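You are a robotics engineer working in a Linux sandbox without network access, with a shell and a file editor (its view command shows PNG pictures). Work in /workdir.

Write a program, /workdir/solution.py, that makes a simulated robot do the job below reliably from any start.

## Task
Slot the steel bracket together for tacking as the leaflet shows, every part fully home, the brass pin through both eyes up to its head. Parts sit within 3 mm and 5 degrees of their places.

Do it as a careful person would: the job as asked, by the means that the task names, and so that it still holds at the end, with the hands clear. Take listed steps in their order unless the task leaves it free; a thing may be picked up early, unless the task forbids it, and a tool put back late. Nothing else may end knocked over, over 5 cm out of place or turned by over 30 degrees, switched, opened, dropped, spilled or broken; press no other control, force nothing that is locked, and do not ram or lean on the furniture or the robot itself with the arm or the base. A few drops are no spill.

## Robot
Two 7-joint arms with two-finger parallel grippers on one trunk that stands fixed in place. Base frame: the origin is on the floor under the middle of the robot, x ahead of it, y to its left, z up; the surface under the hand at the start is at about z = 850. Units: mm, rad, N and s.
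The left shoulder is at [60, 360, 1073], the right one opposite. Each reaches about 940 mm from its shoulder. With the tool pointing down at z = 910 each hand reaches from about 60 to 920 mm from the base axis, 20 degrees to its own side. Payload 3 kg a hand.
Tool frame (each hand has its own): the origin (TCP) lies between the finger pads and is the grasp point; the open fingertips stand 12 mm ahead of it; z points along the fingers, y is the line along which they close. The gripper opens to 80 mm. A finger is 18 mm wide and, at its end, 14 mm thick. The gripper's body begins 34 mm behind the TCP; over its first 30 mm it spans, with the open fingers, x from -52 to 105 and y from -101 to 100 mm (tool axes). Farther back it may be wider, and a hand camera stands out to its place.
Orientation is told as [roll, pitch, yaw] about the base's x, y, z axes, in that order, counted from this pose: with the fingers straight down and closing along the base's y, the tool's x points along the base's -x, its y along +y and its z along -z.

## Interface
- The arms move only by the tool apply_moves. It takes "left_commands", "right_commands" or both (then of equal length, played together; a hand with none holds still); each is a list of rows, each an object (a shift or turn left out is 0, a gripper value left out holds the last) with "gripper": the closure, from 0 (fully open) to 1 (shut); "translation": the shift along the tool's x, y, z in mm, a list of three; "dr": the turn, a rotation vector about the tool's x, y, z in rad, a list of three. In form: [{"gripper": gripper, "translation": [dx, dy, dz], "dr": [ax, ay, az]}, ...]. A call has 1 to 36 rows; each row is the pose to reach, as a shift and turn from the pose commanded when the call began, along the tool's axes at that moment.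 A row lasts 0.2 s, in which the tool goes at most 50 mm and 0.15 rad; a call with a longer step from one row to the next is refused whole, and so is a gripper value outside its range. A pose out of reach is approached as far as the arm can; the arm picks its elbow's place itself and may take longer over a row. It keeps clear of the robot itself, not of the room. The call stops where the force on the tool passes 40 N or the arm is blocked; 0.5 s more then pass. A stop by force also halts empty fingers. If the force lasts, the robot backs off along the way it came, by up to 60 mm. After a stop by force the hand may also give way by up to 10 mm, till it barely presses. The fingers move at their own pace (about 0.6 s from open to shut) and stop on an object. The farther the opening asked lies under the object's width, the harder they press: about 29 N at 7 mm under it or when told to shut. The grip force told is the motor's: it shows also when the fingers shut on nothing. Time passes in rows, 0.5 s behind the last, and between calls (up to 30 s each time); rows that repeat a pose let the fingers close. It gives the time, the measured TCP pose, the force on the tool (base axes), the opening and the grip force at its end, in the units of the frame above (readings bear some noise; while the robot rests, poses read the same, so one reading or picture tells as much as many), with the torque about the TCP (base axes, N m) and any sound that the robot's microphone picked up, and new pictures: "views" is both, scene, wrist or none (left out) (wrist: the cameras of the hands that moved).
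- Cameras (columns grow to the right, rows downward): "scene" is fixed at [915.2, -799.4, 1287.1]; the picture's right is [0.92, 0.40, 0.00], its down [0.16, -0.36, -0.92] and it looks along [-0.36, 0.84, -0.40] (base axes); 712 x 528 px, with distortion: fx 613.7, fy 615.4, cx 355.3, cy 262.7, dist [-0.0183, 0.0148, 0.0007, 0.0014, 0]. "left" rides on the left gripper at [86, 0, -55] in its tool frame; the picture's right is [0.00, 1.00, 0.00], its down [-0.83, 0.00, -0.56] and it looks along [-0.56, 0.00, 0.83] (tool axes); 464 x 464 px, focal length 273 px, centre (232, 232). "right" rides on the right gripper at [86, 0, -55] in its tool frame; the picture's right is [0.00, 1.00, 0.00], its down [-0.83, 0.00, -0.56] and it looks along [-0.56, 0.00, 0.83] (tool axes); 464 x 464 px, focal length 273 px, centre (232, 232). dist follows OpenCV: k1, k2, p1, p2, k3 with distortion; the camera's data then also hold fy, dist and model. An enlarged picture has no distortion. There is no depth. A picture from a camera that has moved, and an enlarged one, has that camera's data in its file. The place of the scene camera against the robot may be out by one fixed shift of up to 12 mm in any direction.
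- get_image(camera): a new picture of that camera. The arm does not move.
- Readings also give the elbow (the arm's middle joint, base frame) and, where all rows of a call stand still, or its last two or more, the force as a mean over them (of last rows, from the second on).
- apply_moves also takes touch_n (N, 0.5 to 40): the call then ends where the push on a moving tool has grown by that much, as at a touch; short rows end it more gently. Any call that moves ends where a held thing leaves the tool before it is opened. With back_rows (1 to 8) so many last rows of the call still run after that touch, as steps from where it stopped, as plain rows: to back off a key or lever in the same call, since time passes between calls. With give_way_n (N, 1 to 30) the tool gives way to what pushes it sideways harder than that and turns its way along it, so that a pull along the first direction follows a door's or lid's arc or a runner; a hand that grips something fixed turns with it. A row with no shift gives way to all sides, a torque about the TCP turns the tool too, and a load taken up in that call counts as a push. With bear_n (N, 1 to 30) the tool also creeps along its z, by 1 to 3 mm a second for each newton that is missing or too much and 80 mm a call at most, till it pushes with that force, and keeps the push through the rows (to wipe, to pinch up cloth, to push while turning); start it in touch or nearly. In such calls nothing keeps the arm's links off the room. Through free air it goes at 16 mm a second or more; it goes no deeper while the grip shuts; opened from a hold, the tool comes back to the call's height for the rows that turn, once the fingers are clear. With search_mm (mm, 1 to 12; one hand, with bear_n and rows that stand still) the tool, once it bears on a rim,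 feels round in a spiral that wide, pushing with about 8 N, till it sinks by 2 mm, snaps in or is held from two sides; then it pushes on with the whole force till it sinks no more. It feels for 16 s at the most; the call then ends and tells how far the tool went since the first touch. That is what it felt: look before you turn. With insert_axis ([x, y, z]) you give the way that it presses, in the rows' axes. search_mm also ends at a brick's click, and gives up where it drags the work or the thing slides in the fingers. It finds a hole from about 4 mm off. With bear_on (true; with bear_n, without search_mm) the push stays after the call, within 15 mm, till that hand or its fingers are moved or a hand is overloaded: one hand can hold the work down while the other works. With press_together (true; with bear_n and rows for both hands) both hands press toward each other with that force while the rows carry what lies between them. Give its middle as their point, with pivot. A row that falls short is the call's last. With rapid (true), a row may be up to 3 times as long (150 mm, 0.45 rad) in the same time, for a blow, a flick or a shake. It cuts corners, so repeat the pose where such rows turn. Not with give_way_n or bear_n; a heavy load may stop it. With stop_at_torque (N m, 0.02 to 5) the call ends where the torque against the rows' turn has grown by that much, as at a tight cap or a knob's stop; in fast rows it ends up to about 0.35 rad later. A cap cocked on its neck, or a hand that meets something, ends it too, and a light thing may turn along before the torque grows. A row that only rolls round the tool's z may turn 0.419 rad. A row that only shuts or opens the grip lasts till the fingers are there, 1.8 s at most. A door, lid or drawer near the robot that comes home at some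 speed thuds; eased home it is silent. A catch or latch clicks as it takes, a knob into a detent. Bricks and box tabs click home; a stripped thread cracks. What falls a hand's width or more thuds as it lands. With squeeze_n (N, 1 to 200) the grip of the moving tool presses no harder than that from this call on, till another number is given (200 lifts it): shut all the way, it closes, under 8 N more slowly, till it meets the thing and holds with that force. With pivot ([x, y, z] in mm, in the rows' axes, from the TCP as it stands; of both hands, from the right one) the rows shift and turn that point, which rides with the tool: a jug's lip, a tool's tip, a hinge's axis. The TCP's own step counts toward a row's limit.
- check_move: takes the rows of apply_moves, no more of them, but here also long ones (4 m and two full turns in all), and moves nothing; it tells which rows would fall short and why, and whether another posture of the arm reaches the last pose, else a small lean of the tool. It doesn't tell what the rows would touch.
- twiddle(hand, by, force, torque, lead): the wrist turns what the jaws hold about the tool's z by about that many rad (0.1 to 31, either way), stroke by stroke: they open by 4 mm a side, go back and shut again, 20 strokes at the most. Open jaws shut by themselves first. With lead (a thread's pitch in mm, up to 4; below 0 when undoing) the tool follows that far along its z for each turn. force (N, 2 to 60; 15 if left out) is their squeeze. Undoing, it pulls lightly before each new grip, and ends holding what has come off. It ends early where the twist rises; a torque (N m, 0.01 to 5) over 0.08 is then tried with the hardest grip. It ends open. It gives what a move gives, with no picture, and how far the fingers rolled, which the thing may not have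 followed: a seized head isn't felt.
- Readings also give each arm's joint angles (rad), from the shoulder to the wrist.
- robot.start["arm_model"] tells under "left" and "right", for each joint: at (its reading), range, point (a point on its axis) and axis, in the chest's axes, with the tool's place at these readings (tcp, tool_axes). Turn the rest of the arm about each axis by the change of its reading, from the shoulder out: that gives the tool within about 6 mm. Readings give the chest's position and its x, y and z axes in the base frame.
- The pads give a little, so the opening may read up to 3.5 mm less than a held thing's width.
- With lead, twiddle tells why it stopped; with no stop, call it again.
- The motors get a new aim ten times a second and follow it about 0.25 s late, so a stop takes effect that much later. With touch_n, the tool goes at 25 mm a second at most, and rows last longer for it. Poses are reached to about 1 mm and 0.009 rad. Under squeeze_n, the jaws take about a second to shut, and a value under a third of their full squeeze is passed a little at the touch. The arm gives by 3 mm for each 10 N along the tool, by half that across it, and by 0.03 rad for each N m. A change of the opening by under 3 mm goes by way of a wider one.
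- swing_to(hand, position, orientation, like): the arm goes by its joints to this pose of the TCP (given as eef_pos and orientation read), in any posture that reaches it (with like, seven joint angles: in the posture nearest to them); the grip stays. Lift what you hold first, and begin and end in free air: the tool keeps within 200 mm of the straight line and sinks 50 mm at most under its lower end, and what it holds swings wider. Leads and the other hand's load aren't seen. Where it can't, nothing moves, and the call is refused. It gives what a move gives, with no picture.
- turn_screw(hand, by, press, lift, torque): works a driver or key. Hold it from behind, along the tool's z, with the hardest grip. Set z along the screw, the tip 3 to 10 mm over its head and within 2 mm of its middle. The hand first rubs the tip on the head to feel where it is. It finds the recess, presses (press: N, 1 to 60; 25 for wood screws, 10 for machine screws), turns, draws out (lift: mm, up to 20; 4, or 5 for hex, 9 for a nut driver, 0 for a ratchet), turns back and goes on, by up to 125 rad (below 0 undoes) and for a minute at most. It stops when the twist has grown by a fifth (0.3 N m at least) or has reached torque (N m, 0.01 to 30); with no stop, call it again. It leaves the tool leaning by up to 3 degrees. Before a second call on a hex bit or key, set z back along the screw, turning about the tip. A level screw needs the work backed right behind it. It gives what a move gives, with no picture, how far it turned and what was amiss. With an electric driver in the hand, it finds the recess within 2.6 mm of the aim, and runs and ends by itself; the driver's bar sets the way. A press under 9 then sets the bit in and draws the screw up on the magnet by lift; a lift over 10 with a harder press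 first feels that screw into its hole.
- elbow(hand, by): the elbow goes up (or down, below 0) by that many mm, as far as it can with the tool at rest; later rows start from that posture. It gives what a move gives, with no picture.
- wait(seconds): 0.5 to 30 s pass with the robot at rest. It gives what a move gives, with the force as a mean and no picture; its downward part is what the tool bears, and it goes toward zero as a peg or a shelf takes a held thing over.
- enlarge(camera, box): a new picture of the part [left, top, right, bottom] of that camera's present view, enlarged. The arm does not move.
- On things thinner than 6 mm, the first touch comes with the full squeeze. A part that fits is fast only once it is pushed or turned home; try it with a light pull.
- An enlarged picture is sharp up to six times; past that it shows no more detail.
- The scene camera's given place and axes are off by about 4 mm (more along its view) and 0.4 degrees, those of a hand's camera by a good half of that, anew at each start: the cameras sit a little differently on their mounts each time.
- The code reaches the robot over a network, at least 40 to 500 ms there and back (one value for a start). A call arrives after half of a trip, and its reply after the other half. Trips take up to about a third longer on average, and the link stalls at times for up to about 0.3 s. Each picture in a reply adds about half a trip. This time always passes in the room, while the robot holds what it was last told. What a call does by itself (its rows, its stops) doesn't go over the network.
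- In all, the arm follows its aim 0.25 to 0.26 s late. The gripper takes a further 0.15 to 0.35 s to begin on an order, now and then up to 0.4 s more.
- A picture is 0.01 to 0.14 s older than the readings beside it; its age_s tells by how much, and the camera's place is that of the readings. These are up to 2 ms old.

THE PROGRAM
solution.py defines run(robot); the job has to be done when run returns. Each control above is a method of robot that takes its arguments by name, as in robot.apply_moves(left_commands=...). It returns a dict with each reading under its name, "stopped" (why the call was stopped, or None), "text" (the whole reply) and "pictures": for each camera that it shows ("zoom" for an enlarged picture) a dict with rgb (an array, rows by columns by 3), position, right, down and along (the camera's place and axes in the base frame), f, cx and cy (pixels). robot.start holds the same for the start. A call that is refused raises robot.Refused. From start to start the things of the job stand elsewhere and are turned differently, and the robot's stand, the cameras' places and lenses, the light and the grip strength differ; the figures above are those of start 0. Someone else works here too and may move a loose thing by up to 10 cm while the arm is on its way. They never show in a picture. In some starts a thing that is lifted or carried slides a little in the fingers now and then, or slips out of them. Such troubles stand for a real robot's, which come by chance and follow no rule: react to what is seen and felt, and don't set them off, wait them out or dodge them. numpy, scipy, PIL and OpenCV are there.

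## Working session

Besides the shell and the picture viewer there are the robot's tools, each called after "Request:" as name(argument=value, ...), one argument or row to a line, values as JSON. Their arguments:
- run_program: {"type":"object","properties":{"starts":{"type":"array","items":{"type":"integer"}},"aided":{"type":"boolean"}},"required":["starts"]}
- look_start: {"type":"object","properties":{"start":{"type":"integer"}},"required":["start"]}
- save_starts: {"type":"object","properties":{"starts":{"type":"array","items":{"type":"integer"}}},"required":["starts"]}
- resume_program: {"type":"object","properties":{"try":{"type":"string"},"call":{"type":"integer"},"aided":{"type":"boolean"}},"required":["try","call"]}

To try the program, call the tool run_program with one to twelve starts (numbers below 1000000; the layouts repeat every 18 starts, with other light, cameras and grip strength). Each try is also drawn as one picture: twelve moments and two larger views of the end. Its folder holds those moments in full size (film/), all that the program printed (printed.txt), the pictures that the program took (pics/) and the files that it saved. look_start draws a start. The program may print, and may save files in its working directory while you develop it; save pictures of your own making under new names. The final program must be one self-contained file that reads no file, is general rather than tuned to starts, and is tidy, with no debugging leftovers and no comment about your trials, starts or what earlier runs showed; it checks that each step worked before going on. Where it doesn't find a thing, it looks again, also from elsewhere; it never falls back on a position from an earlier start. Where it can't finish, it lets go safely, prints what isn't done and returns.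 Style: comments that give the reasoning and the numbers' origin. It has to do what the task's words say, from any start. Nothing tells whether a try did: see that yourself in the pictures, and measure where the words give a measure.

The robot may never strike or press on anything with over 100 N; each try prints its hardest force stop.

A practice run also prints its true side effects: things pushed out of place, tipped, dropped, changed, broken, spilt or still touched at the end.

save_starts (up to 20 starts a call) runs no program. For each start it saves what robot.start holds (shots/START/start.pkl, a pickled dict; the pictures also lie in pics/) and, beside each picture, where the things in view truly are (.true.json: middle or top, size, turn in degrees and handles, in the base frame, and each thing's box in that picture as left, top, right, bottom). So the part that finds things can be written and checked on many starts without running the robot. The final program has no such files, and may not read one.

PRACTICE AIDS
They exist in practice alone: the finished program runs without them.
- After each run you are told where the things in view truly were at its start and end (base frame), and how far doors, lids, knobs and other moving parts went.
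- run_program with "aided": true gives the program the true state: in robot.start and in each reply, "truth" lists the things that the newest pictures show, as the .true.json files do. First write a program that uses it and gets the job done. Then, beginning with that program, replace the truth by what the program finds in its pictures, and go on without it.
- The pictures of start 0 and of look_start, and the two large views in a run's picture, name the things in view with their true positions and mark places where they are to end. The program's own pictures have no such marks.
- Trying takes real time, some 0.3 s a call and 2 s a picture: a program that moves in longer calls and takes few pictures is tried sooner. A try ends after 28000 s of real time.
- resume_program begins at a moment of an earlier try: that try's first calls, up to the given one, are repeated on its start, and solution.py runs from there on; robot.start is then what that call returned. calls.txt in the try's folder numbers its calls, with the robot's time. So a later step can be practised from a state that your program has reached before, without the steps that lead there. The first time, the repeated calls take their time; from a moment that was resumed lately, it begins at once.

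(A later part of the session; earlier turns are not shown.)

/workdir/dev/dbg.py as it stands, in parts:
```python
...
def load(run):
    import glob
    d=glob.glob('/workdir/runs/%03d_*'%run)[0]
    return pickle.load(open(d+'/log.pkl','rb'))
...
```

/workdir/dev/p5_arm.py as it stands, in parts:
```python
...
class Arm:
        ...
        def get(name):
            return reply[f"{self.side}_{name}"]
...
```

```bash
cd /workdir/dev; cat > ../solution.py <<'E'
def run(robot):
    s=robot.start
    print(s['text'][:1500])
    def show(r): print(r.get('stopped'),r.get('right_eef_pos'),r.get('right_joint angles'),r.get('right_elbow'),r['text'][:300].replace('\n',' | '))
    show(robot.apply_moves(right_commands=[{'translation':[0,0,-10*k]} for k in (1,2,3,4)]))
    print(robot.check_move(right_commands=[{'translation':[0,0,50]},{'translation':[0,-100,0]},{'translation':[0,100,0]},{'translation':[100,0,0]},{'translation':[-100,0,0]}])['text'][:900])
    show(robot.elbow(hand='right',by=150))
    show(robot.elbow(hand='right',by=150))
E
python3 - <<'E'
import pickle
s=pickle.load(open('/workdir/shots/16/start.pkl','rb')); print(s['arm_model']['right']['range']); print([k for k in s])
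E
```

```text
[[-2.86234, 2.86234], [-1.72788, 1.72788], [-2.86234, 2.86234], [0.10472, 3.03687], [-2.86234, 2.86234], [-0.57596, 3.12414], [-3.64774, 2.07694]]
['stopped', 'text', 'time_s', 'left_eef_pos', 'left_orientation', 'left_wrist_force', 'left_wrist_torque', 'left_finger_gap', 'left_grip_force', 'left_joint angles', 'left_elbow', 'right_eef_pos', 'right_orientation', 'right_wrist_force', 'right_wrist_torque', 'right_finger_gap', 'right_grip_force', 'right_joint angles', 'right_elbow', 'chest position', 'chest axes', 'pictures', 'arm_model']
```

Request:
resume_program(
  try="023_start124",
  call=320,
)

```text
start 124: the program ran to its end; ended at 927 s after 4 calls; force stops 1, the hardest at 40 N; side effects: none; picture: runs/024_start124/film.png
truly, at the start (base frame, mm): slotted foot plate middle [721.0, -232.0, 854.0], turned -94.0 degrees; long web middle [435.0, -74.0, 894.0], turned -45.0 degrees; toe gusset middle [524.0, -163.0, 888.0], turned -45.0 degrees; eye lug middle [587.0, -99.0, 888.0], turned -45.0 degrees; bolt boss middle [370.0, -88.0, 862.0], turned -45.0 degrees; long web middle [467.0, -42.0, 894.0], turned -45.0 degrees; toe gusset middle [556.0, -131.0, 888.0], turned -45.0 degrees; eye lug middle [619.0, -67.0, 888.0], turned -45.0 degrees; bolt boss middle [698.0, -176.0, 869.0], turned 111.0 degrees; cross rib middle [499.0, -11.0, 887.0], turned -45.0 degrees; cross rib middle [530.0, 21.0, 887.0], turned -45.0 degrees; cross rib middle [562.0, 53.0, 887.0], turned -45.0 degrees; slotted deck middle [612.0, 103.0, 876.0], turned -45.0 degrees; brass lining pin middle [724.0, 50.0, 872.0], turned 45.0 degrees; plate rack board middle [569.0, -3.0, 862.0], turned -45.0 degrees; bracket leaflet middle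 [905.0, 85.0, 983.0], turned -45.0 degrees
truly, at the end (base frame, mm): slotted foot plate middle [680.0, -249.0, 854.0], turned -130.0 degrees; long web middle [694.0, -261.0, 883.0], turned -130.0 degrees; toe gusset middle [511.0, -89.0, 872.0], turned 142.0 degrees; eye lug middle [587.0, -99.0, 888.0], turned -45.0 degrees; bolt boss middle [386.0, -115.0, 861.0], turned 47.0 degrees; long web middle [666.0, -238.0, 883.0], turned -130.0 degrees; eye lug middle [619.0, -67.0, 888.0], turned -45.0 degrees; bolt boss middle [709.0, -80.0, 861.0], turned 109.0 degrees; cross rib middle [498.0, -10.0, 887.0], turned -45.0 degrees; cross rib middle [708.0, -216.0, 883.0], turned -40.0 degrees; cross rib middle [562.0, 53.0, 887.0], turned -45.0 degrees; slotted deck middle [612.0, 103.0, 876.0], turned -45.0 degrees; brass lining pin middle [723.0, 49.0, 872.0], turned 46.0 degrees; plate rack board middle [569.0, -3.0, 862.0], turned -45.0 degrees; bracket leaflet middle [905.0, 85.0, 983.0], turned -45.0 degrees
truly, parts that move: clamp screw turns from -1440 (shut) to 1440 (open) degrees: -240 at the start, -240 to -240 on the way, -240 at the end; clamp pad slides from -7 (shut) to 7 (open) mm: -1.2 at the start, -1.2 to -1.2 on the way, -1.2 at the end; clamp arm slides from -20 (shut) to 60 (open) mm: 0.5 at the start, 0.5 to 0.6 on the way, 0.6 at the end
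time_s: 922.8
left_eef_pos: [349.0, 376.1, 1153.7]
left_orientation: [0.002, -0.002, 0.0]
left_wrist_force: [0.5, -0.2, -0.3]
left_wrist_torque: [-0.02, 0.01, -0.02]
left_finger_gap: 33.8
left_grip_force: 0.0
left_joint angles: [-2.302, 1.117, 2.557, 2.566, -0.522, 1.611, 0.534]
left_elbow: [-73.9, 576.7, 1268.7]
right_eef_pos: [483.9, 101.0, 967.5]
right_orientation: [0.0, -0.004, 2.218]
right_wrist_force: [-0.1, -0.4, 0.0]
right_wrist_torque: [0.05, -0.02, 0.02]
right_finger_gap: 72.1
right_grip_force: 0.1
right_joint angles: [2.857, -1.175, -1.613, 1.796, -1.189, 1.443, -0.742]
right_elbow: [364.0, -363.7, 1193.9]
right hand out of reach, approached as far as the arm can: row 10 (row 10: joint 1 at its end (1 is at the shoulder); short by 7.0 mm and 0.035 rad)
right joints allow a turn about the tool's z of: [2.793, -2.793]
chest position: [-0.0, -0.1, 1073.0]
chest axes: [[1.0, 0.0, 0.0001], [0.0, 1.0, 0.0001], [-0.0001, -0.0001, 1.0]]
stops so far: 1, the hardest at 40 N
None [483.8, 101.4, 1006.2] [2.855, -1.131, -1.566, 1.763, -1.136, 1.492, -0.757] [358.3, -363.3, 1210.6] time_s: 924.3 | left_eef_pos: [349.0, 376.2, 1153.6] | left_orientation: [0.002, -0.002, 0.0] | left_wrist_force: [-0.9, -0.5, 0.3] | left_wrist_torque: [0.0, -0.02, 0.02] | left_finger_gap: 33.8 | left_grip_force: 0.1 | left_joint angles: [-2.302, 1.117, 2.557, 2.566, -0.522, 1.611, 0.534] | left_elbow: [-73.9, 57
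right hand would fall short: row 2, 3, 5 (row 2: joint 1 at its end (1 is at the shoulder); short by 112.0 mm and 0.0 rad; another posture of the arm reaches the last pose)
None [483.5, 101.6, 1006.3] [2.859, -1.045, -1.623, 1.768, -1.059, 1.429, -0.785] [345.6, -357.6, 1226.8] time_s: 925.6 | left_eef_pos: [349.0, 376.3, 1153.6] | left_orientation: [0.002, -0.002, 0.0] | left_wrist_force: [1.1, 0.0, -0.7] | left_wrist_torque: [-0.01, -0.02, -0.01] | left_finger_gap: 33.8 | left_grip_force: 0.1 | left_joint angles: [-2.302, 1.117, 2.557, 2.566, -0.522, 1.611, 0.534] | left_elbow: [-73.9, 
None [483.7, 101.4, 1006.3] [2.857, -1.045, -1.623, 1.768, -1.059, 1.429, -0.785] [345.6, -357.6, 1226.8] time_s: 926.7 | left_eef_pos: [349.0, 376.1, 1153.6] | left_orientation: [0.002, -0.002, 0.0] | left_wrist_force: [-0.3, -0.4, 0.1] | left_wrist_torque: [0.0, -0.01, 0.0] | left_finger_gap: 33.8 | left_grip_force: 0.1 | left_joint angles: [-2.302, 1.117, 2.557, 2.566, -0.52, 1.611, 0.534] | left_elbow: [-73.9, 576.
```

```bash
cd /workdir/dev; cat > ../solution.py <<'E'
def run(robot):
    def show(t,r): print(t,r.get('stopped'),r['time_s'],r['right_eef_pos'],r['right_orientation'],r['right_joint angles'],r['right_elbow'],r['left_eef_pos'],r['left_joint angles'],[l for l in r['text'].split('\n') if not l.startswith(('left_','right_','chest','time','stops')) and 'allow a turn' not in l])
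    show('up',robot.apply_moves(right_commands=[{'translation':[0,0,-30*k]} for k in range(1,7)]))
    for hand,pos,like in (('right',[624,-292,1150],[0.08,0.044,0.04,1.8,0,1.3,0.12]),('left',[624,245,1177],[0.11,0.04,0.093,1.747,-0.003,1.354,0.204])):
        try: show('swing',robot.swing_to(hand=hand,position=pos,orientation=[0,0,0],like=like))
        except robot.Refused as e: print('refused',e)
    show('x',robot.apply_moves(right_commands=[{'translation':[0,0,10]}]*3))
E
```

```text
(no output)
```

Request:
resume_program(
  try="023_start124",
  call=320,
)

```text
start 124: the program ran to its end; ended at 936 s after 4 calls; force stops 0; side effects: none; picture: runs/025_start124/film.png
truly, at the start (base frame, mm): slotted foot plate middle [721.0, -232.0, 854.0], turned -94.0 degrees; long web middle [435.0, -74.0, 894.0], turned -45.0 degrees; toe gusset middle [524.0, -163.0, 888.0], turned -45.0 degrees; eye lug middle [587.0, -99.0, 888.0], turned -45.0 degrees; bolt boss middle [370.0, -88.0, 862.0], turned -45.0 degrees; long web middle [467.0, -42.0, 894.0], turned -45.0 degrees; toe gusset middle [556.0, -131.0, 888.0], turned -45.0 degrees; eye lug middle [619.0, -67.0, 888.0], turned -45.0 degrees; bolt boss middle [698.0, -176.0, 869.0], turned 111.0 degrees; cross rib middle [499.0, -11.0, 887.0], turned -45.0 degrees; cross rib middle [530.0, 21.0, 887.0], turned -45.0 degrees; cross rib middle [562.0, 53.0, 887.0], turned -45.0 degrees; slotted deck middle [612.0, 103.0, 876.0], turned -45.0 degrees; brass lining pin middle [724.0, 50.0, 872.0], turned 45.0 degrees; plate rack board middle [569.0, -3.0, 862.0], turned -45.0 degrees; bracket leaflet middle [905.0, 85.0, 983.0], turned -45.0 degrees
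truly, at the end (base frame, mm): slotted foot plate middle [680.0, -249.0, 854.0], turned -130.0 degrees; long web middle [694.0, -261.0, 883.0], turned -130.0 degrees; toe gusset middle [511.0, -89.0, 872.0], turned 142.0 degrees; eye lug middle [587.0, -99.0, 888.0], turned -45.0 degrees; bolt boss middle [386.0, -115.0, 861.0], turned 47.0 degrees; long web middle [666.0, -238.0, 883.0], turned -130.0 degrees; toe gusset middle [723.0, -197.0, 876.0], turned 50.0 degrees; eye lug middle [619.0, -67.0, 888.0], turned -45.0 degrees; bolt boss middle [709.0, -80.0, 861.0], turned 109.0 degrees; cross rib middle [498.0, -10.0, 887.0], turned -45.0 degrees; cross rib middle [708.0, -216.0, 883.0], turned -40.0 degrees; cross rib middle [562.0, 53.0, 887.0], turned -45.0 degrees; slotted deck middle [612.0, 103.0, 876.0], turned -45.0 degrees; brass lining pin middle [723.0, 49.0, 872.0], turned 46.0 degrees; clamp screw middle [866.0, -406.0, 948.0], turned to -240.0 degrees (shut -1440.0, open 1440.0); clamp pad middle [863.0, -410.0, 904.0], slid to -1.2 (shut -7.0, open 7.0)
truly, parts that move: clamp screw turns from -1440 (shut) to 1440 (open) degrees: -240 at the start, -240 to -240 on the way, -240 at the end; clamp pad slides from -7 (shut) to 7 (open) mm: -1.2 at the start, -1.2 to -1.2 on the way, -1.2 at the end; clamp arm slides from -20 (shut) to 60 (open) mm: 0.6 at the start, 0.6 to 0.6 on the way, 0.6 at the end
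up None 924.3 [485.4, 101.0, 1068.0] [0.0, -0.004, 2.218] [2.859, -0.89, -1.62, 1.696, -0.894, 1.45, -0.864] [322.3, -351.3, 1271.6] [348.8, 376.3, 1153.6] [-2.302, 1.117, 2.557, 2.566, -0.52, 1.611, 0.534] ['right hand out of reach, approached as far as the arm can: row 4 (row 4: joint 1 at its end (1 is at the shoulder); short by 19.0 mm and 0.0 rad)']
swing None 929.7 [623.7, -292.5, 1150.4] [0.002, -0.002, 0.002] [0.323, 0.017, -0.206, 1.843, 0.005, 1.281, 0.113] [147.1, -349.4, 1388.4] [349.0, 376.2, 1153.6] [-2.302, 1.119, 2.557, 2.566, -0.522, 1.611, 0.534] []
swing None 934.6 [623.7, -292.3, 1150.6] [0.0, -0.002, 0.002] [0.323, 0.017, -0.206, 1.843, 0.005, 1.281, 0.113] [147.1, -349.4, 1388.4] [623.4, 245.1, 1177.1] [0.091, 0.037, 0.113, 1.751, -0.005, 1.351, 0.201] []
x None 935.9 [624.8, -292.2, 1139.8] [0.0, -0.002, 0.002] [0.323, 0.024, -0.204, 1.862, 0.005, 1.255, 0.113] [150.9, -348.7, 1387.3] [623.5, 245.1, 1177.1] [0.089, 0.037, 0.115, 1.751, -0.005, 1.353, 0.201] []
```

```bash
cd /workdir/dev; wc -l p*.py; cat p7_bench.py
```

```text
   207 p1_geom.py
   132 p2_models.py
   248 p3_vision.py
   192 p4_find.py
   229 p5_arm.py
   298 p6_plan.py
   372 p7_bench.py
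   594 p8_job.py
  2272 total
# ---------------------------------------------------------------------------
# What is known of the bench, and moving and looking about it.
# ---------------------------------------------------------------------------
HIDDEN = 0.08       # exposure under which a picture tells nothing of a thing
# Where an idle hand waits. The right one leaves room for the left arm over the plate; the left
# one has the bench's monitor beside it.
RESTS = {"right": (280, -550), "left": (350, 378)}
PATIENCE = 2700.0   # seconds; about three times what the moves and looks of the job add up to


def in_place(part, home):
    """Whether the part sits at this pose, by a little less than the task's 3 mm and 5 degrees."""
    errors = [to_twist(inv(home @ symmetry) @ part.T) for symmetry in SYMMETRIES[part.kind]]
    counted = {"boss": [3, 4], "pin": [4, 5]}.get(part.kind, [3, 4, 5])
    return any(norm(e[:3]) < 2.6 and norm(e[counted]) < 0.075 for e in errors)


class Lost(Trouble):
    """A thing is not where it was last seen."""

    def __init__(self, thing):
        super().__init__(f"the {thing.kind} is not where it was")
        self.thing = thing


class Bench:
    def __init__(self, robot):
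        self.arms = [Arm(robot, "right"), Arm(robot, "left")]
        self.rack = self.leaflet = self.fixtures = self.plate = None
        self.parts = []         # the kit without the plate, as far as it is found
        self.clutter = None     # a chart of the table's holes and stains
        self.last_seen = []     # where the parts that are missing now were

    def mind_time(self):
        if max(arm.time for arm in self.arms) > PATIENCE:
            raise Stuck("it is taking too long")

    def things(self, *but):
        return [t for t in [self.rack, self.leaflet, self.fixtures, self.plate] + self.parts if t and t not in but]

    def bodies(self, *but):
        return [t.body for t in self.things(self.fixtures, *but)]

    def loose(self, kind=None):
        return [p for p in self.parts if p.seat is None and kind in (None, p.kind)]

    def seated(self, kind=None):
        return [p for p in self.parts if p.seat is not None and kind in (None, p.kind)]

    def free_seats(self, kind):
        return [seat for seat in SEATS[kind] if not any(p.seat is seat for p in self.seated(kind))]

    def riders(self, carrier):
        """The parts that go along with the plate or with the rack."""
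        if carrier is self.plate:
            return self.seated()
        return [p for p in self.loose() if self.to_rack(point_of(p.middle)) < 0
                and all(p is not arm.part for arm in self.arms)]

    def carry(self, carrier, T):
        for part in self.riders(carrier):
            part.T = T @ inv(carrier.T) @ part.T
        carrier.T = T

    def to_tall_things(self, points):
        """How far points of the table are before the fixtures and before the leaflet."""
        leaflet = stance_of(self.leaflet.T)
        return np.minimum(self.to_fixtures(points), -((points - leaflet[0]) / leaflet[1]).imag)

    def to_fixtures(self, points):
        bench = stance_of(self.fixtures.T)
        return FIXTURES_X - ((points - bench[0]) / bench[1]).real

    def to_edge(self, points):
        bench = stance_of(self.fixtures.T)
        local = (points - bench[0]) / bench[1]
        return np.minimum(local.real - EDGE_X, local.imag - EDGE_Y)

    def to_rack(self, points):
        return outside(stance_of(self.rack.T), points, RACK_HALF)

    def clearance(self, points):
        return np.min([self.to_rack(points), self.to_tall_things(points), self.to_edge(points)], axis=0)

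    # -- moving --------------------------------------------------------------
    def overhead(self, arm, T):
        """T, raised till the hand and its load are 20 mm above everything in the kit."""
        top = max([t.points[:, 2].max() for t in self.parts if t is not arm.part] + [TABLE_Z + 40])
        points = hand_points(FULL_GAP)
        if arm.part:
            points = np.vstack([points, apply(arm.grip, arm.part.edges)])
        return raised(T, max(0.0, top + 20 - apply(T, points)[:, 2].min()))

    def travel(self, arm, T, **options):
        """Goes up, across and down to T, round the leaflet if need be."""
        for other in self.arms:
            if other is not arm and not other.part:
                self.stand_by(other)
        start, end = self.overhead(arm, arm.aim), self.overhead(arm, T)

        def nearer(pose):
            return shift(*-130 * level(arm.bearing(pose[:3, 3])), ) @ raised(pose, 30)
        routes = [[], [nearer(start)], [nearer(end)], [nearer(start), nearer(end)]]
        room = Room(self.things(arm.part))
        best = (-np.inf, [])
        for route in routes:
            poses = arm.path([start] + route + [end], 60)
            poses = [arm.drawn_in(p) for p in poses if p[2, 3] > min(start[2, 3], end[2, 3]) - 1]
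            best = max(best, (min(room(arm, p, arm.gap) for p in poses), route), key=lambda r: r[0])
            if best[0] > 12:
                break
        route = [start] * bool(start[2, 3] > arm.aim[2, 3] + 1) + best[1] + [end] * bool(end[2, 3] > T[2, 3] + 1)
        self.expect(arm, arm.move(*route, T, **options))

    def expect(self, arm, stopped):
        """Checks after a move that the hand got there and still has its load."""
        if arm.part and arm.gap < arm.width - 4.5:
            part, arm.part = arm.part, None
            note("DROPPED", part.kind, arm.pose[:3, 3], stopped)
            # It has fallen straight back, or into its seat, or else to the table under the hand.
            T = min([part.origin] + [self.plate.T @ seat for seat in self.free_seats(part.kind)],
                    key=lambda T: norm(T[:2, 3] - part.place[:2]))
            part.T = T if norm(T[:2, 3] - part.place[:2]) < 30 else raised(part.T, TABLE_Z - part.points[:, 2].min())
            arm.set_gap(min(arm.width + 10, FULL_GAP))
            raise Lost(part)
        if stopped:
            raise Trouble(f"the {arm.side} arm did not get there ({stopped})")

    def stand_by(self, arm):
        """Takes the arm up and to its own side, out of the other's way."""
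        rest = tool_down(*RESTS[arm.side], TABLE_Z + 300, 0)
        if norm(arm.pose[:3, 3] - rest[:3, 3]) > 30:
            above = arm.drawn_in(raised(arm.aim, max(0.0, TABLE_Z + 210 - arm.aim[2, 3])))
            self.expect(arm, arm.move(self.overhead(arm, arm.aim), above, rest))

    # -- looking -------------------------------------------------------------
    def viewpoint(self, arm, point, twist, distance, leans=(0, 0.15, 0.3, 0.45, 0.6), lowest=0.0):
        """A free pose that faces the point, the hand turned by twist from the arm's line."""
        bearing, room = arm.bearing(point), Room(self.things(arm.part))
        for further, lean in itertools.product((0, 50, 100, 150), leans):
            T = arm.facing(point, distance + further, bearing + twist, lean * level(bearing))
            if (T[2, 3] >= lowest and np.allclose(self.overhead(arm, T), T) and arm.reaches(T)
                    and room(arm, T, FULL_GAP) >= ROOMY):
                return T
        return None

    def look(self, arm, T, points=None):
        self.travel(arm, T, rest=3, gap=None if arm.part else FULL_GAP)
        return arm.picture(points)

    def close_looks(self, thing, count, margin=25):
        """Enlarged pictures from the sides that show most of the thing."""
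        options, others = [], self.bodies(thing)
        for arm, twist in itertools.product(self.arms, np.arange(-2, 5) * 0.75):
            T = self.viewpoint(arm, thing.middle, np.sign(arm.mid_twist) * twist, 170)
            if T is not None:
                seen = exposure([arm.view(T)], *thing.body, others) / np.sqrt(norm(T[:3, 3] - thing.middle))
                options.append((seen * (1 if arm.calibrated else 0.5), arm, twist, T))
        pictures = []
        while options and len(pictures) < count:
            _, arm, twist, T = max(options, key=lambda option: option[0])
            options = [option for option in options if option[1] is arm and abs(option[2] - twist) > 1]
            self.calibrate(arm)
            pictures.append(self.look(arm, T, widened(thing.points, margin)))
        if not pictures:
            raise Trouble(f"no camera gets near the {thing.kind}")
        return pictures

    def calibrate(self, arm):
        """Finds the camera's true seat by looking at the plate with the hand turned all round."""
        if arm.calibrated:
            return
        pictures, sign = [], np.sign(arm.mid_twist)
        for twist, distance in ((-1.4, 230), (0, 400), (0, 220), (1.5, 230), (3.0, 230)):
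            T = self.viewpoint(arm, self.plate.place, sign * twist, distance)
            if T is not None:
                pictures.append(self.look(arm, T, self.plate.points))
        solved = solve_mount(pictures, self.plate.T, self.bodies(self.plate))
        note("mount", arm.side, len(pictures), solved and to_twist(solved[0]))
        if solved is None:
            raise Lost(self.plate)
        arm.mount[:], arm.calibrated = solved[0], True
        self.carry(self.plate, solved[1])

    def sight(self, pictures, thing, slide=7.0, spin=0.08):
        """Measures a resting thing anew, near where it was; None if the pictures do not show it."""
        others = self.bodies(thing)
        seen = exposure(pictures, *thing.body, others)
        if seen < (2 * HIDDEN if thing is self.plate else HIDDEN):
            note("hidden", thing.kind, seen)
            return None
        round_ = thing.kind == "boss" and abs(thing.T[2, 2]) > 0.8
        spans = in_plane(thing.T, UP, slide, 0 if round_ else spin)
        # From one picture, height and pitch are known better beforehand than they can be seen.
        if thing in (self.plate, self.rack):
            slack = (1, 1, 1, 1e-4, 1e-4, 1e-4)
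        elif thing.kind in RAIL_LENGTH and thing.T[2, 2] > 0.8:     # it may lean in its slot
            slack = (1, 1, 0.03, 0.03, 1e-4, 1e-4)
        else:
            slack = (0.03, 0.03, 0.03, 0.002, 0.002, 0.002)
        # It is taken to have stayed unless it fits clearly better elsewhere.
        T = refine(pictures, *thing.body, others, np.maximum(spans / 7, slack))
        quality = support(pictures, thing.shape, T, others)
        moved = fit(pictures, *thing.body, others, spans, slack)
        if moved[1] > quality + 0.03:
            T, quality = moved
        note("sight", thing.kind, to_twist(inv(thing.T) @ T), quality, "exposure", seen)
        if quality < (FAINT if thing is self.rack else FOUND):
            raise Lost(thing)
        if thing in (self.plate, self.rack):
            self.carry(thing, raised(T, thing.T[2, 3] - T[2, 3]))
        else:
            thing.T = T
        return T

    def sight_load(self, arm, pictures):
        """Measures how the part lies in the fingers: it may have slid between the pads."""
        part, T = arm.part, arm.pose @ arm.grip
        others, across = self.bodies(part), arm.pose[:3, 1]
        if exposure(pictures, *part.body, others) < HIDDEN:
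            note("load hidden", exposure(pictures, *part.body, others))
            return
        # A sheet is seen edge on, so only its corners tell where it is between the pads. Each
        # further freedom is therefore granted only if the corners then fit clearly better.
        plane = in_plane(T, across, 1, 0)
        slack = np.where(in_plane(T, across, 1, 1) > 0, [0.25] * 3 + [0.002] * 3, [0.5] * 3 + [0.004] * 3)
        found = refine(pictures, part.shape, T, others, slack)
        best = support(pictures, part.shape, found, others, plane)
        for spans, lead in ((plane * (7, 7, 0, 0, 0, 0), 0.05), (plane * 7, 0.12)):
            other = fit(pictures, part.shape, T, others, spans, slack)[0]
            quality = support(pictures, part.shape, other, others, plane)
            if quality > best + lead:
                found, best = other, quality
        note("load", part.kind, to_twist(inv(T) @ found), best)
        part.T, arm.grip = found, inv(arm.pose) @ found

    # -- finding -------------------------------------------------------------
    def sweep(self, round_):
        """Pictures of the whole table, from above all that stands on it; each round from other places."""
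        aside, twist = 70 * np.exp(2.4j * round_) * (round_ > 0), 0.5 * np.sin(2.4 * round_)
        pictures = []
        for k, spot in ((1, 750 + 100j), (0, 560), (0, 620 - 300j), (0, 800 - 150j)):
            arm, spot = self.arms[k], spot + aside
            T = self.viewpoint(arm, np.array([spot.real, spot.imag, TABLE_Z]), twist, 420,
                               (-0.3, -0.15, 0, 0.15), TABLE_Z + 290)
            if T is not None:
                pictures.append(self.look(arm, T))
        return pictures

    def find_rack(self, pictures):
        spans = (8, 8, 0, 0, 0, 0.04)
        guesses = scan(pictures, SHAPES["rack"][0], TABLE_Z + BOARD, 2)
        shape = joined([t.body for t in [self.rack] + self.riders(self.rack)]) if self.rack else SHAPES["kit"]
        T, quality = best_fit(pictures, shape, [T @ half for T in guesses for half in HALF_TURNS], [], spans)
        note("rack", T[:2, 3], heading(T), quality)
        if quality < FAINT:
            raise Trouble("the rack is not to be seen")
        T[2, 3] = TABLE_Z + BOARD
        if self.rack:
            return self.carry(self.rack, T)
        # The leaflet stands behind the rack's far end.
        others = [(shape, T)]
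        guess = search(pictures, SHAPES["leaflet"], T @ shift(190, 210, -BOARD), others, (90, 45, 0, 0, 0, 0.12), 4)[0]
        leaflet, quality = fit(pictures, SHAPES["leaflet"], guess, others, spans)
        note("leaflet", to_twist(inv(T) @ leaflet), quality)
        if quality < FAINT:
            raise Trouble("the leaflet is not to be seen")
        self.rack, self.leaflet, self.fixtures = Thing("rack", T), Thing("leaflet", leaflet), Thing("fixtures", T)
        self.parts = [Thing(kind, T @ slot) for kind, slot in RACKED]

    def find_plate(self, pictures):
        shape = joined([t.body for t in [self.plate] + self.seated()]) if self.plate else SHAPES["plate"]
        guesses = [T for T in scan(pictures, SHAPES["plate"][0], TABLE_Z + SLAB, 5)
                   if self.clearance(point_of(T[:2, 3])) > 30][:3] + [t.T for t in [self.plate] if t]
        if self.seated():
            guesses += [T @ HALF_TURNS[1] for T in guesses]
        others = self.bodies(self.plate, *self.seated())
        T, quality = best_fit(pictures, shape, guesses, others, (8, 8, 0, 0, 0, 0.04))
        note("plate", T is not None and T[:2, 3], quality)
        if quality < FOUND + 0.1:
            raise Trouble("the foot plate is not to be seen")
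        self.plate = self.plate or Thing("plate", T)
        self.carry(self.plate, flat(*T[:2, 3], TABLE_Z + SLAB, heading(T)))

    def missing(self):
        return [kind for kind, count in COUNT.items() for _ in range(count - sum(p.kind == kind for p in self.parts))]

    def find_strays(self, pictures):
        """Looks closely at each bright thing that is not accounted for, till all parts are."""
        if not self.missing():
            return
        knot, bright = knots(pictures, self.bodies(), TABLE_Z + (20 if "boss" in self.missing() else 10))
        cells = CHART[..., 0] + 1j * CHART[..., 1]
        beside_leaflet = np.abs(apply(inv(self.leaflet.T), chart_points(0))[..., 0]) > 210
        allowed = (self.to_edge(cells) > -10) & (self.to_tall_things(cells) > np.where(beside_leaflet, -100, 8))
        score = 2 * knot
        if "boss" in self.missing():    # one that stands shows a ring, 21 mm above what it stands on
            raised_floor = np.minimum(outside(stance_of(self.plate.T), cells), self.to_rack(cells)) < 8
            score += np.maximum(*(likeness(pictures, SHAPES["boss"][0], TABLE_Z + z)[0] * where
                                  for z, where in ((21, 1), (30, raised_floor))))
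        if self.last_seen:      # nothing falls, rolls or is moved much over 100 mm
            score *= np.exp(-np.min([np.abs(cells - place) for place in self.last_seen], axis=0) / 100)
        small = set(self.missing()) == {"boss"}
        for cell in peaks(score * bright * allowed, 22 if small else 35, 12):
            if not self.missing():
                break
            if any(p.shape[0].distance(p.T, np.r_[CHART[cell], p.middle[2]][None], 12)[0] < (12 if small else 0)
                   for p in self.loose()):
                continue
            dummy = Thing("boss", shift(*CHART[cell], relief(self.bodies(), CHART[cell] - 8, 16).max() + TAB))
            self.mind_time()
            try:
                close = self.close_looks(dummy, *((2, 25) if small else (3, 70)))
            except Trouble:     # what is out of the arms' reach is none of the kit
                note("stray out of reach", CHART[cell])
                continue
            found = [(kind, *recognise(close, kind, dummy.place, heading(self.rack.T), self.bodies()))
                     for kind in set(self.missing())]
            kind, T, quality = max(found, key=lambda f: f[2])
            note("stray", CHART[cell], len(close), kind, T[:3, 3], T[:3, 2], quality)
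            if quality > (FOUND + 0.07 if kind == "boss" else SURE):
                self.parts.append(Thing(kind, T))
        if self.missing():
            raise Trouble(f"a {self.missing()[0]} is not to be seen")

    def examine(self, part):
        """Looks for the part near its pose from three sides, and notes whether it is in a seat or is missing."""
        pictures, others = self.close_looks(part, 3, 25 if part.kind == "boss" else 45), self.bodies(part)
        spans = (18, 2, 2, 0, 0, 0) if part.kind == "pin" and part.place[2] > TABLE_Z + 60 else (9, 9, 9, 0, 0, 0)
        T = search(pictures, part.shape, part.T, others, spans, 1.5)[0]
        T, quality = fit(pictures, part.shape, T, others, (2, 2, 2, 0.06, 0.06, 0.06), (1, 1, 1, 0.05, 0.05, 0.05))
        note("examined", part.kind, len(pictures), T[:3, 3], T[:3, 2], quality)
        if quality < SURE + 0.15:
            fallen = recognise(pictures, part.kind, part.middle, heading(self.rack.T), others)
            note("  or fallen", fallen[0][:3, 3], fallen[0][:3, 2], fallen[1])
            if fallen[1] > quality + 0.03:
                T, quality = fallen
        part.seat = None
        if quality < (FOUND if part.kind in ("boss", "pin") else SURE):
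            self.last_seen.append(point_of(part.middle))
            return self.parts.remove(part)
        part.T = T
        for seat in self.free_seats(part.kind):
            if in_place(part, self.plate.T @ seat):
                part.seat = seat

    def survey(self, doubtful=()):
        """Finds the rack and the plate, looks again at the doubtful parts, and finds those that are missing."""
        for round_ in range(3):
            pictures = self.sweep(round_)
            try:
                self.find_rack(pictures)
                before = self.plate and self.plate.T
                self.find_plate(pictures)
                self.calibrate(self.arms[0])
                self.sight([p for p in pictures if p.mount is self.arms[0].mount], self.rack, 8, 0.03)
                self.clutter = knots(pictures, self.bodies(), TABLE_Z)[0]
                if before is not None and norm(before - self.plate.T) > 15:
                    # A boss may have gone along with the plate, or have been pushed by it.
                    self.last_seen += [point_of(boss.place) for boss in self.loose("boss")]
                    self.parts = [p for p in self.parts if p not in self.loose("boss")]
                for part in doubtful:
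                    if part in self.parts:
                        self.examine(part)
                self.find_strays(pictures)
                return self.last_seen.clear()
            except Trouble as trouble:
                note("survey:", trouble)
                reason = str(trouble)
        raise Stuck(reason)
```

```bash
cd /workdir/dev; cat p5_arm.py; cat h3.py; cat ed.py
```

```text
# ---------------------------------------------------------------------------
# The arms.
# ---------------------------------------------------------------------------
DOWN = np.diag([-1.0, 1.0, -1.0, 1.0])     # the tool at orientation [0, 0, 0]
FULL_GAP = 80.0
TIP = 12.0              # fingertips ahead of the TCP
LENS = shift(85.6, 0, -54.7) @ turn(y=-0.597) @ turn(z=PI / 2)     # the camera on the hand, nominally
STRETCH = 692.0         # shoulder to wrist: check_move finds the arm stretched at 695


def tool_down(x, y, z, yaw, lean=(0.0, 0.0)):
    """A tool pose. lean: the way that the fingers point off the vertical, its length in rad."""
    return shift(x, y, z) @ turn(lean[1], -lean[0]) @ turn(z=yaw) @ DOWN


@functools.lru_cache(maxsize=None)
def fingers(gap):
    """Both fingers in the tool frame: the pad, and the shank that slants outward behind it."""
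    side = [(0, TIP), (0, -7), (9, -22), (9, -35), (26, -35), (26, -22), (14.5, -7), (14.5, TIP)]
    outline = np.array(side, float) + [gap / 2, 0]
    frame = np.array([[0, 0, 1, 0], [1, 0, 0, 0], [0, 1, 0, 0], [0, 0, 0, 1.0]])
    return [Prism(outline, -9, 9, frame=half @ frame, step=4.0) for half in HALF_TURNS]


# The rest of the hand, from the task's figures and side views: the body, the
# box on its back, the camera on its stalk, and the round flange.
HAND = [
    Prism([(19, -34), (-19, -34), (-27, -75), (-32, -130), (32, -130), (27, -75)], -101, 101,
          frame=turn(x=PI / 2), step=8.0),
    block(26, 36, -82, -45, x=-40, step=8.0),
    Prism([(96, -50), (73, -67), (28, -88), (28, -100), (85, -87), (109, -70)], -14, 14,
          frame=turn(x=PI / 2), step=8.0),
    Prism(circle(110, n=12), -200, -105, step=25.0)]


class Trouble(Exception):
    """A step did not work; the message says how."""


class Stuck(Exception):
    """There is no point in trying again."""


class Arm:
    def __init__(self, robot, side):
        self.robot, self.side = robot, side
        start = robot.start
        self.shoulder = np.array(start["chest position"]) + (
            np.array(start["arm_model"][side]["point"][0]) @ np.array(start["chest axes"]))
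        # The last joint's range is lopsided; this is its middle, as a turn from the arm's plane.
        self.mid_twist = 0.78 if side == "right" else -0.78
        self.mount = np.eye(4)
        self.calibrated = False
        self.part = None        # the thing in the fingers
        self.grip = None        # its pose in the tool frame
        self.width = None       # and its width between the pads
        self.bias = np.zeros(3)
        self._read(start)
        self.aim = self.pose    # rows count from the commanded pose, so it is kept here
        self._align(Picture(start["pictures"][side], self.mount), 1.0)

    def _read(self, reply):
        def get(name):
            return reply[f"{self.side}_{name}"]
        self.pose = shift(*(get("eef_pos") + self.bias))
        self.pose[:3, :3] = Rotation.from_euler("xyz", get("orientation")).as_matrix()
        self.pose = self.pose @ DOWN
        self.force = np.array(reply.get(f"{self.side}_mean force", get("wrist_force")), float)  # DEV
        self.gap, self.time = float(get("finger_gap")), reply["time_s"]
        if self.part:
            self.part.T = self.pose @ self.grip

    def _align(self, picture, share):
        """The pose reading is about 1 mm out against the camera's place, which is the finer of the two."""
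        tool = picture.given @ inv(LENS)
        change = share * (tool[:3, 3] - self.pose[:3, 3])
        self.bias, self.aim, self.pose = self.bias + change, shift(*change) @ self.aim, tool
        if self.part:
            self.part.T = self.pose @ self.grip

    # -- reach ---------------------------------------------------------------
    def posture(self, T):
        """Wrist point, forearm direction, mm of stretch to spare, rad of twist to spare.

        Lengths are those of arm_model: upper arm 327, forearm 393, the wrist
        point 207 behind the TCP and 88 to the side. The elbow is taken to be up.
        """
        z = T[:3, 2]
        behind = T[:3, 3] - 207 * z
        wrist = behind - 88 * unit((behind - self.shoulder) * [1, 1, 0])
        for _ in range(2):
            span = norm(wrist - self.shoulder)
            out = (wrist - self.shoulder) / span
            bend = np.arccos(np.clip((393 ** 2 + span ** 2 - 327 ** 2) / (2 * 393 * span), -1, 1))
            forearm = np.cos(bend + 0.21) * out - np.sin(bend + 0.21) * unit(UP - out[2] * out)
            link = unit(forearm - (forearm @ z) * z)
            wrist = behind - 88 * link
        twist = np.arctan2(-link @ T[:3, 1], -link @ T[:3, 0])
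        span = norm(wrist - self.shoulder)
        # Near the robot's own trunk, or with the tool in line with the forearm, it moves badly.
        cramped = min(span - 280, 600 * (0.96 - forearm @ z))
        return wrist, forearm, min(STRETCH - span, cramped), 2.65 - abs(wrap(twist - self.mid_twist))

    def reaches(self, *poses):
        return all(min(self.posture(T)[2:]) >= 0 for T in poses)

    def bearing(self, point):
        """The angle of the level direction from the shoulder to the point."""
        return np.arctan2(point[1] - self.shoulder[1], point[0] - self.shoulder[0])

    def distance(self, points):
        return norm(np.asarray(points)[..., :2] - self.shoulder[:2], axis=-1)

    def drawn_in(self, T):
        """The pose, moved toward the shoulder as far as the arm's length asks."""
        for _ in range(3):
            wrist = self.posture(T)[0]
            excess = norm(wrist - self.shoulder) - STRETCH
            if excess <= 0:
                break
            T = shift(*-(excess + 1) * level(self.bearing(wrist))) @ T
        return T

    def coordinates(self, T):
        """Position, yaw and lean, with the yaw counted so that it never crosses the joint's stop."""
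        z = T[:3, 2]
        lean = unit(z[:2]) * np.arccos(np.clip(-z[2], -1, 1))
        yaw = heading(inv(turn(lean[1], -lean[0])) @ T @ DOWN)
        middle = self.bearing(T[:3, 3] - 207 * z) + self.mid_twist
        return np.r_[T[:3, 3], middle + wrap(yaw - middle), lean]

    # -- moving --------------------------------------------------------------
    def play(self, poses, gap=None, **options):
        """One call through these poses. Returns why it was stopped, or None."""
        rows = []
        for T in poses:
            twist = to_twist(inv(self.aim) @ T)
            rows.append({"translation": twist[:3].tolist(), "dr": twist[3:].tolist()})
        if gap is not None:
            rows[0]["gripper"] = float(np.clip(1 - gap / FULL_GAP, 0, 1))
        try:
            reply = self.robot.apply_moves(**{f"{self.side}_commands": rows}, **options)
        except self.robot.Refused as refusal:
            return f"refused: {refusal}"
        self._read(reply)
        self.reply = reply  # DEV
        # The motors' aim moves in steps of 1 mm and 0.009 rad. Small differences are those
        # steps and are averaged; after a stop or a large difference the reading is the aim.
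        error = to_twist(inv(poses[-1]) @ self.pose)
        share = np.full(6, 0.25)
        if norm(error[3:]) > 0.015:
            share[:] = 1
        elif reply["stopped"] or "bear_n" in options or norm(error[:3]) > 2:
            share[:3] = 1
        self.aim = poses[-1] @ from_twist(share * error)
        return reply["stopped"]

    def path(self, waypoints, step):
        """Poses through the waypoints, with a gentle start and end to each leg."""
        poses, here = [], self.coordinates(self.aim)
        for T in waypoints:
            there = self.coordinates(T)
            d = there - here
            length = max(norm(d[:3]) / step, norm(d[3:]) / 0.13)
            count = int(np.ceil(length + 1)) if length > 0.5 else 1
            speeds = np.ones(count)
            speeds[[0, -1]] = 0.5
            for s in np.cumsum(speeds) / speeds.sum():
                c = here + s * d
                poses.append(tool_down(*c[:4], c[4:]))
            here = there
        return poses

    def move(self, *waypoints, step=40.0, rest=0, gap=None, **options):
        """Moves through the waypoints; `rest` more rows let the arm settle."""
        poses = self.path(waypoints, step)
        poses = [self.drawn_in(T) if step > 30 else T for T in poses[:-1]] + poses[-1:] * (1 + rest)
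        for k in range(0, len(poses), 36):
            stopped = self.play(poses[k:k + 36], gap, **options)
            if stopped and "left the tool" in stopped and not self.part:    # late news of a load already missed
                stopped = self.play(poses[k:k + 36], gap, **options)
            if stopped:
                return stopped
            if norm(self.pose[:3, 3] - poses[k:k + 36][-1][:3, 3]) > 15:
                return "the arm fell short"
        return None

    def set_gap(self, gap):
        self.play([self.aim], gap)

    def hold(self, part, plan):
        """Notes that the jaws have shut on the part as planned; they square it up to themselves."""
        x, _, z, _, pitch, _ = to_twist(inv(self.pose) @ part.T @ inv(plan.grip))
        self.part, self.width, self.grip = part, plan.width, shift(x, 0, z) @ turn(y=pitch) @ plan.grip

    # -- looking -------------------------------------------------------------
    def view(self, T):
        """What the camera would show with the tool at T."""
        whole = self.robot.start["pictures"][self.side]
        blockers = [(fingers(round(self.gap)) + HAND[:1], T)]
        if self.part:
            blockers.append((self.part.shape, T @ self.grip))
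        return View(T @ LENS, whole["f"], np.shape(whole["rgb"])[1::-1], self.mount, blockers)

    def picture(self, points=None):
        """A new picture; with points, enlarged as far as keeps them all in it."""
        view, box = self.view(self.pose), None
        if points is not None:
            size = view.size.min()
            uv = np.clip(view.project(points), 0, size)
            side = int(np.clip(np.ptp(uv, axis=0).max() + 24, size / 6, size))
            corner = np.clip((uv.min(0) + uv.max(0) - side) / 2, 0, size - side).astype(int)
            if side < 0.9 * size:
                box = [int(v) for v in (*corner, *(corner + side))]
        if box:
            data = self.robot.enlarge(camera=self.side, box=box)["pictures"]["zoom"]
        else:
            data = self.robot.get_image(camera=self.side)["pictures"][self.side]
        picture = Picture(data, self.mount)
        self._align(picture, 0.5)
        picture.blockers = self.view(self.pose).blockers[:1]
        return picture

    def facing(self, point, distance, yaw, lean):
        """The tool pose that has the point in the middle of the picture."""
        R = tool_down(0, 0, 0, yaw, lean)
        return shift(*(point - apply(R @ LENS, [0, 0, distance]))) @ R


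from dbg import *
import time,gc
CASES=[(23,110,47,'rib',(547,-14)),(23,110,89,'rib',(547,-14)),(22,63,37,'web',(421,-79)),(22,64,41,'rib',(502,3)),(22,70,27,'web',(661,-191)),(22,66,90,'rib',(582,13)),(22,75,110,'gusset',None),(22,57,102,'gusset',None)]
try: D=pickle.load(open('strays.pkl','rb'))
except Exception:
    D=[]
    for run,n,i,kind,xy in CASES:
        L=L_(run,n); ps=[L[j] for j in range(i,i+4)]; assert all(p['tag']=='survey' for p in ps),(n,[p['tag'] for p in ps])
        th=[(k,T) for k,T,h in L[i+3]['things'] if k!='fixtures']
        if xy is None: xy=[t['centre'][:2] for j in range(i,i+7) for t in truth(L,j,kind) if t['tilt']>30][0]
        tr=[t['centre'] for j in range(i,i+7) for t in truth(L,j,kind)]
        # drop the model of the fallen one
        c=[(norm(T[:2,3]-xy),j) for j,(k,T) in enumerate(th) if k==kind and not (T[2,3]>857 and T[2,3]<859)]
        if not(n==110 and i==89): th.pop(min(c)[1] if n!=110 else [j for j,(k,T) in enumerate(th) if k=='rib' and T[2,3]<855][0])
        D.append((n,ps,th,kind,np.array(xy))); del L; gc.collect()
    pickle.dump(D,open('strays.pkl','wb'))
ims=[]
for n,ps,th,kind,xy in D:
    P=[pic(ps,j) for j in range(4)]; B=[(SHAPES[k],T) for k,T in th]; t0=time.time()
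    prism=SHAPES[kind][0]; face=prism.moved(shift(*-prism.middle)@inv(prism.frame))
    yaws=np.linspace(0,2*PI,int(norm(prism.half[:2])),endpoint=False)
    out=[]
    U=[unexplained(p,B) for p in P]
    def rank(s):
        pk=list(peaks(s,35,15)); d=[norm(CHART[c]-xy) for c in pk]; r=[i for i,x in enumerate(d) if x<25]
        return (r[0] if r else None, round(float(s[pk[r[0]]]),2) if r else None, round(float(s[pk[1 if r and r[0]==0 else 0]]),2))
    near=norm(CHART-xy,axis=2)<260
    S=np.max([likeness(P,face,TABLE_Z+z,yaws).max(0) for z in (6,17,30)],0); out.append(rank(S*near))
    K=[knots(P,B,TABLE_Z+z) for z in (10,28)]; k=np.maximum(*(a*b for a,b in K)); out.append(rank(K[0][0]*K[0][1]*near)); out.append(rank(k*near))
    # steel-coloured area
    A=[]
    for z in (10,28):
        logs,views=0,1e-9
        for p in P:
            im=p.rgb.astype(np.float32); st=im.min(2)-0.7*(im.max(2)-im.min(2))
            w=coverage(p,TABLE_Z+z,[b for b,(kk,_) in zip(B,th) if kk not in('rack',)])
            logs=logs+w*np.log(np.maximum(p.sample(p.project(chart_points(TABLE_Z+z)),st),10)); views=views+w
        A.append(cv2.GaussianBlur((np.exp(logs/views)*(views>.5)).astype(np.float32),(0,0),4)/255)
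    A=np.maximum(*A); out.append(rank(A*near)); out.append(rank(A*S*near)); out.append(rank(A*S*cv2.GaussianBlur(k,(0,0),6)*near*10))
    print(n,kind,out,'%.0fs'%(time.time()-t0),flush=True)
def sub(f,a,b):
    s=open(f).read(); assert s.count(a)==1,(f,a[:60],s.count(a)); open(f,'w').write(s.replace(a,b))
def between(f,a,b,new):
    s=open(f).read(); assert s.count(a)==1,(f,a,s.count(a)); i=s.index(a); j=s.index(b,i+1); open(f,'w').write(s[:i]+new+s[j:])
```

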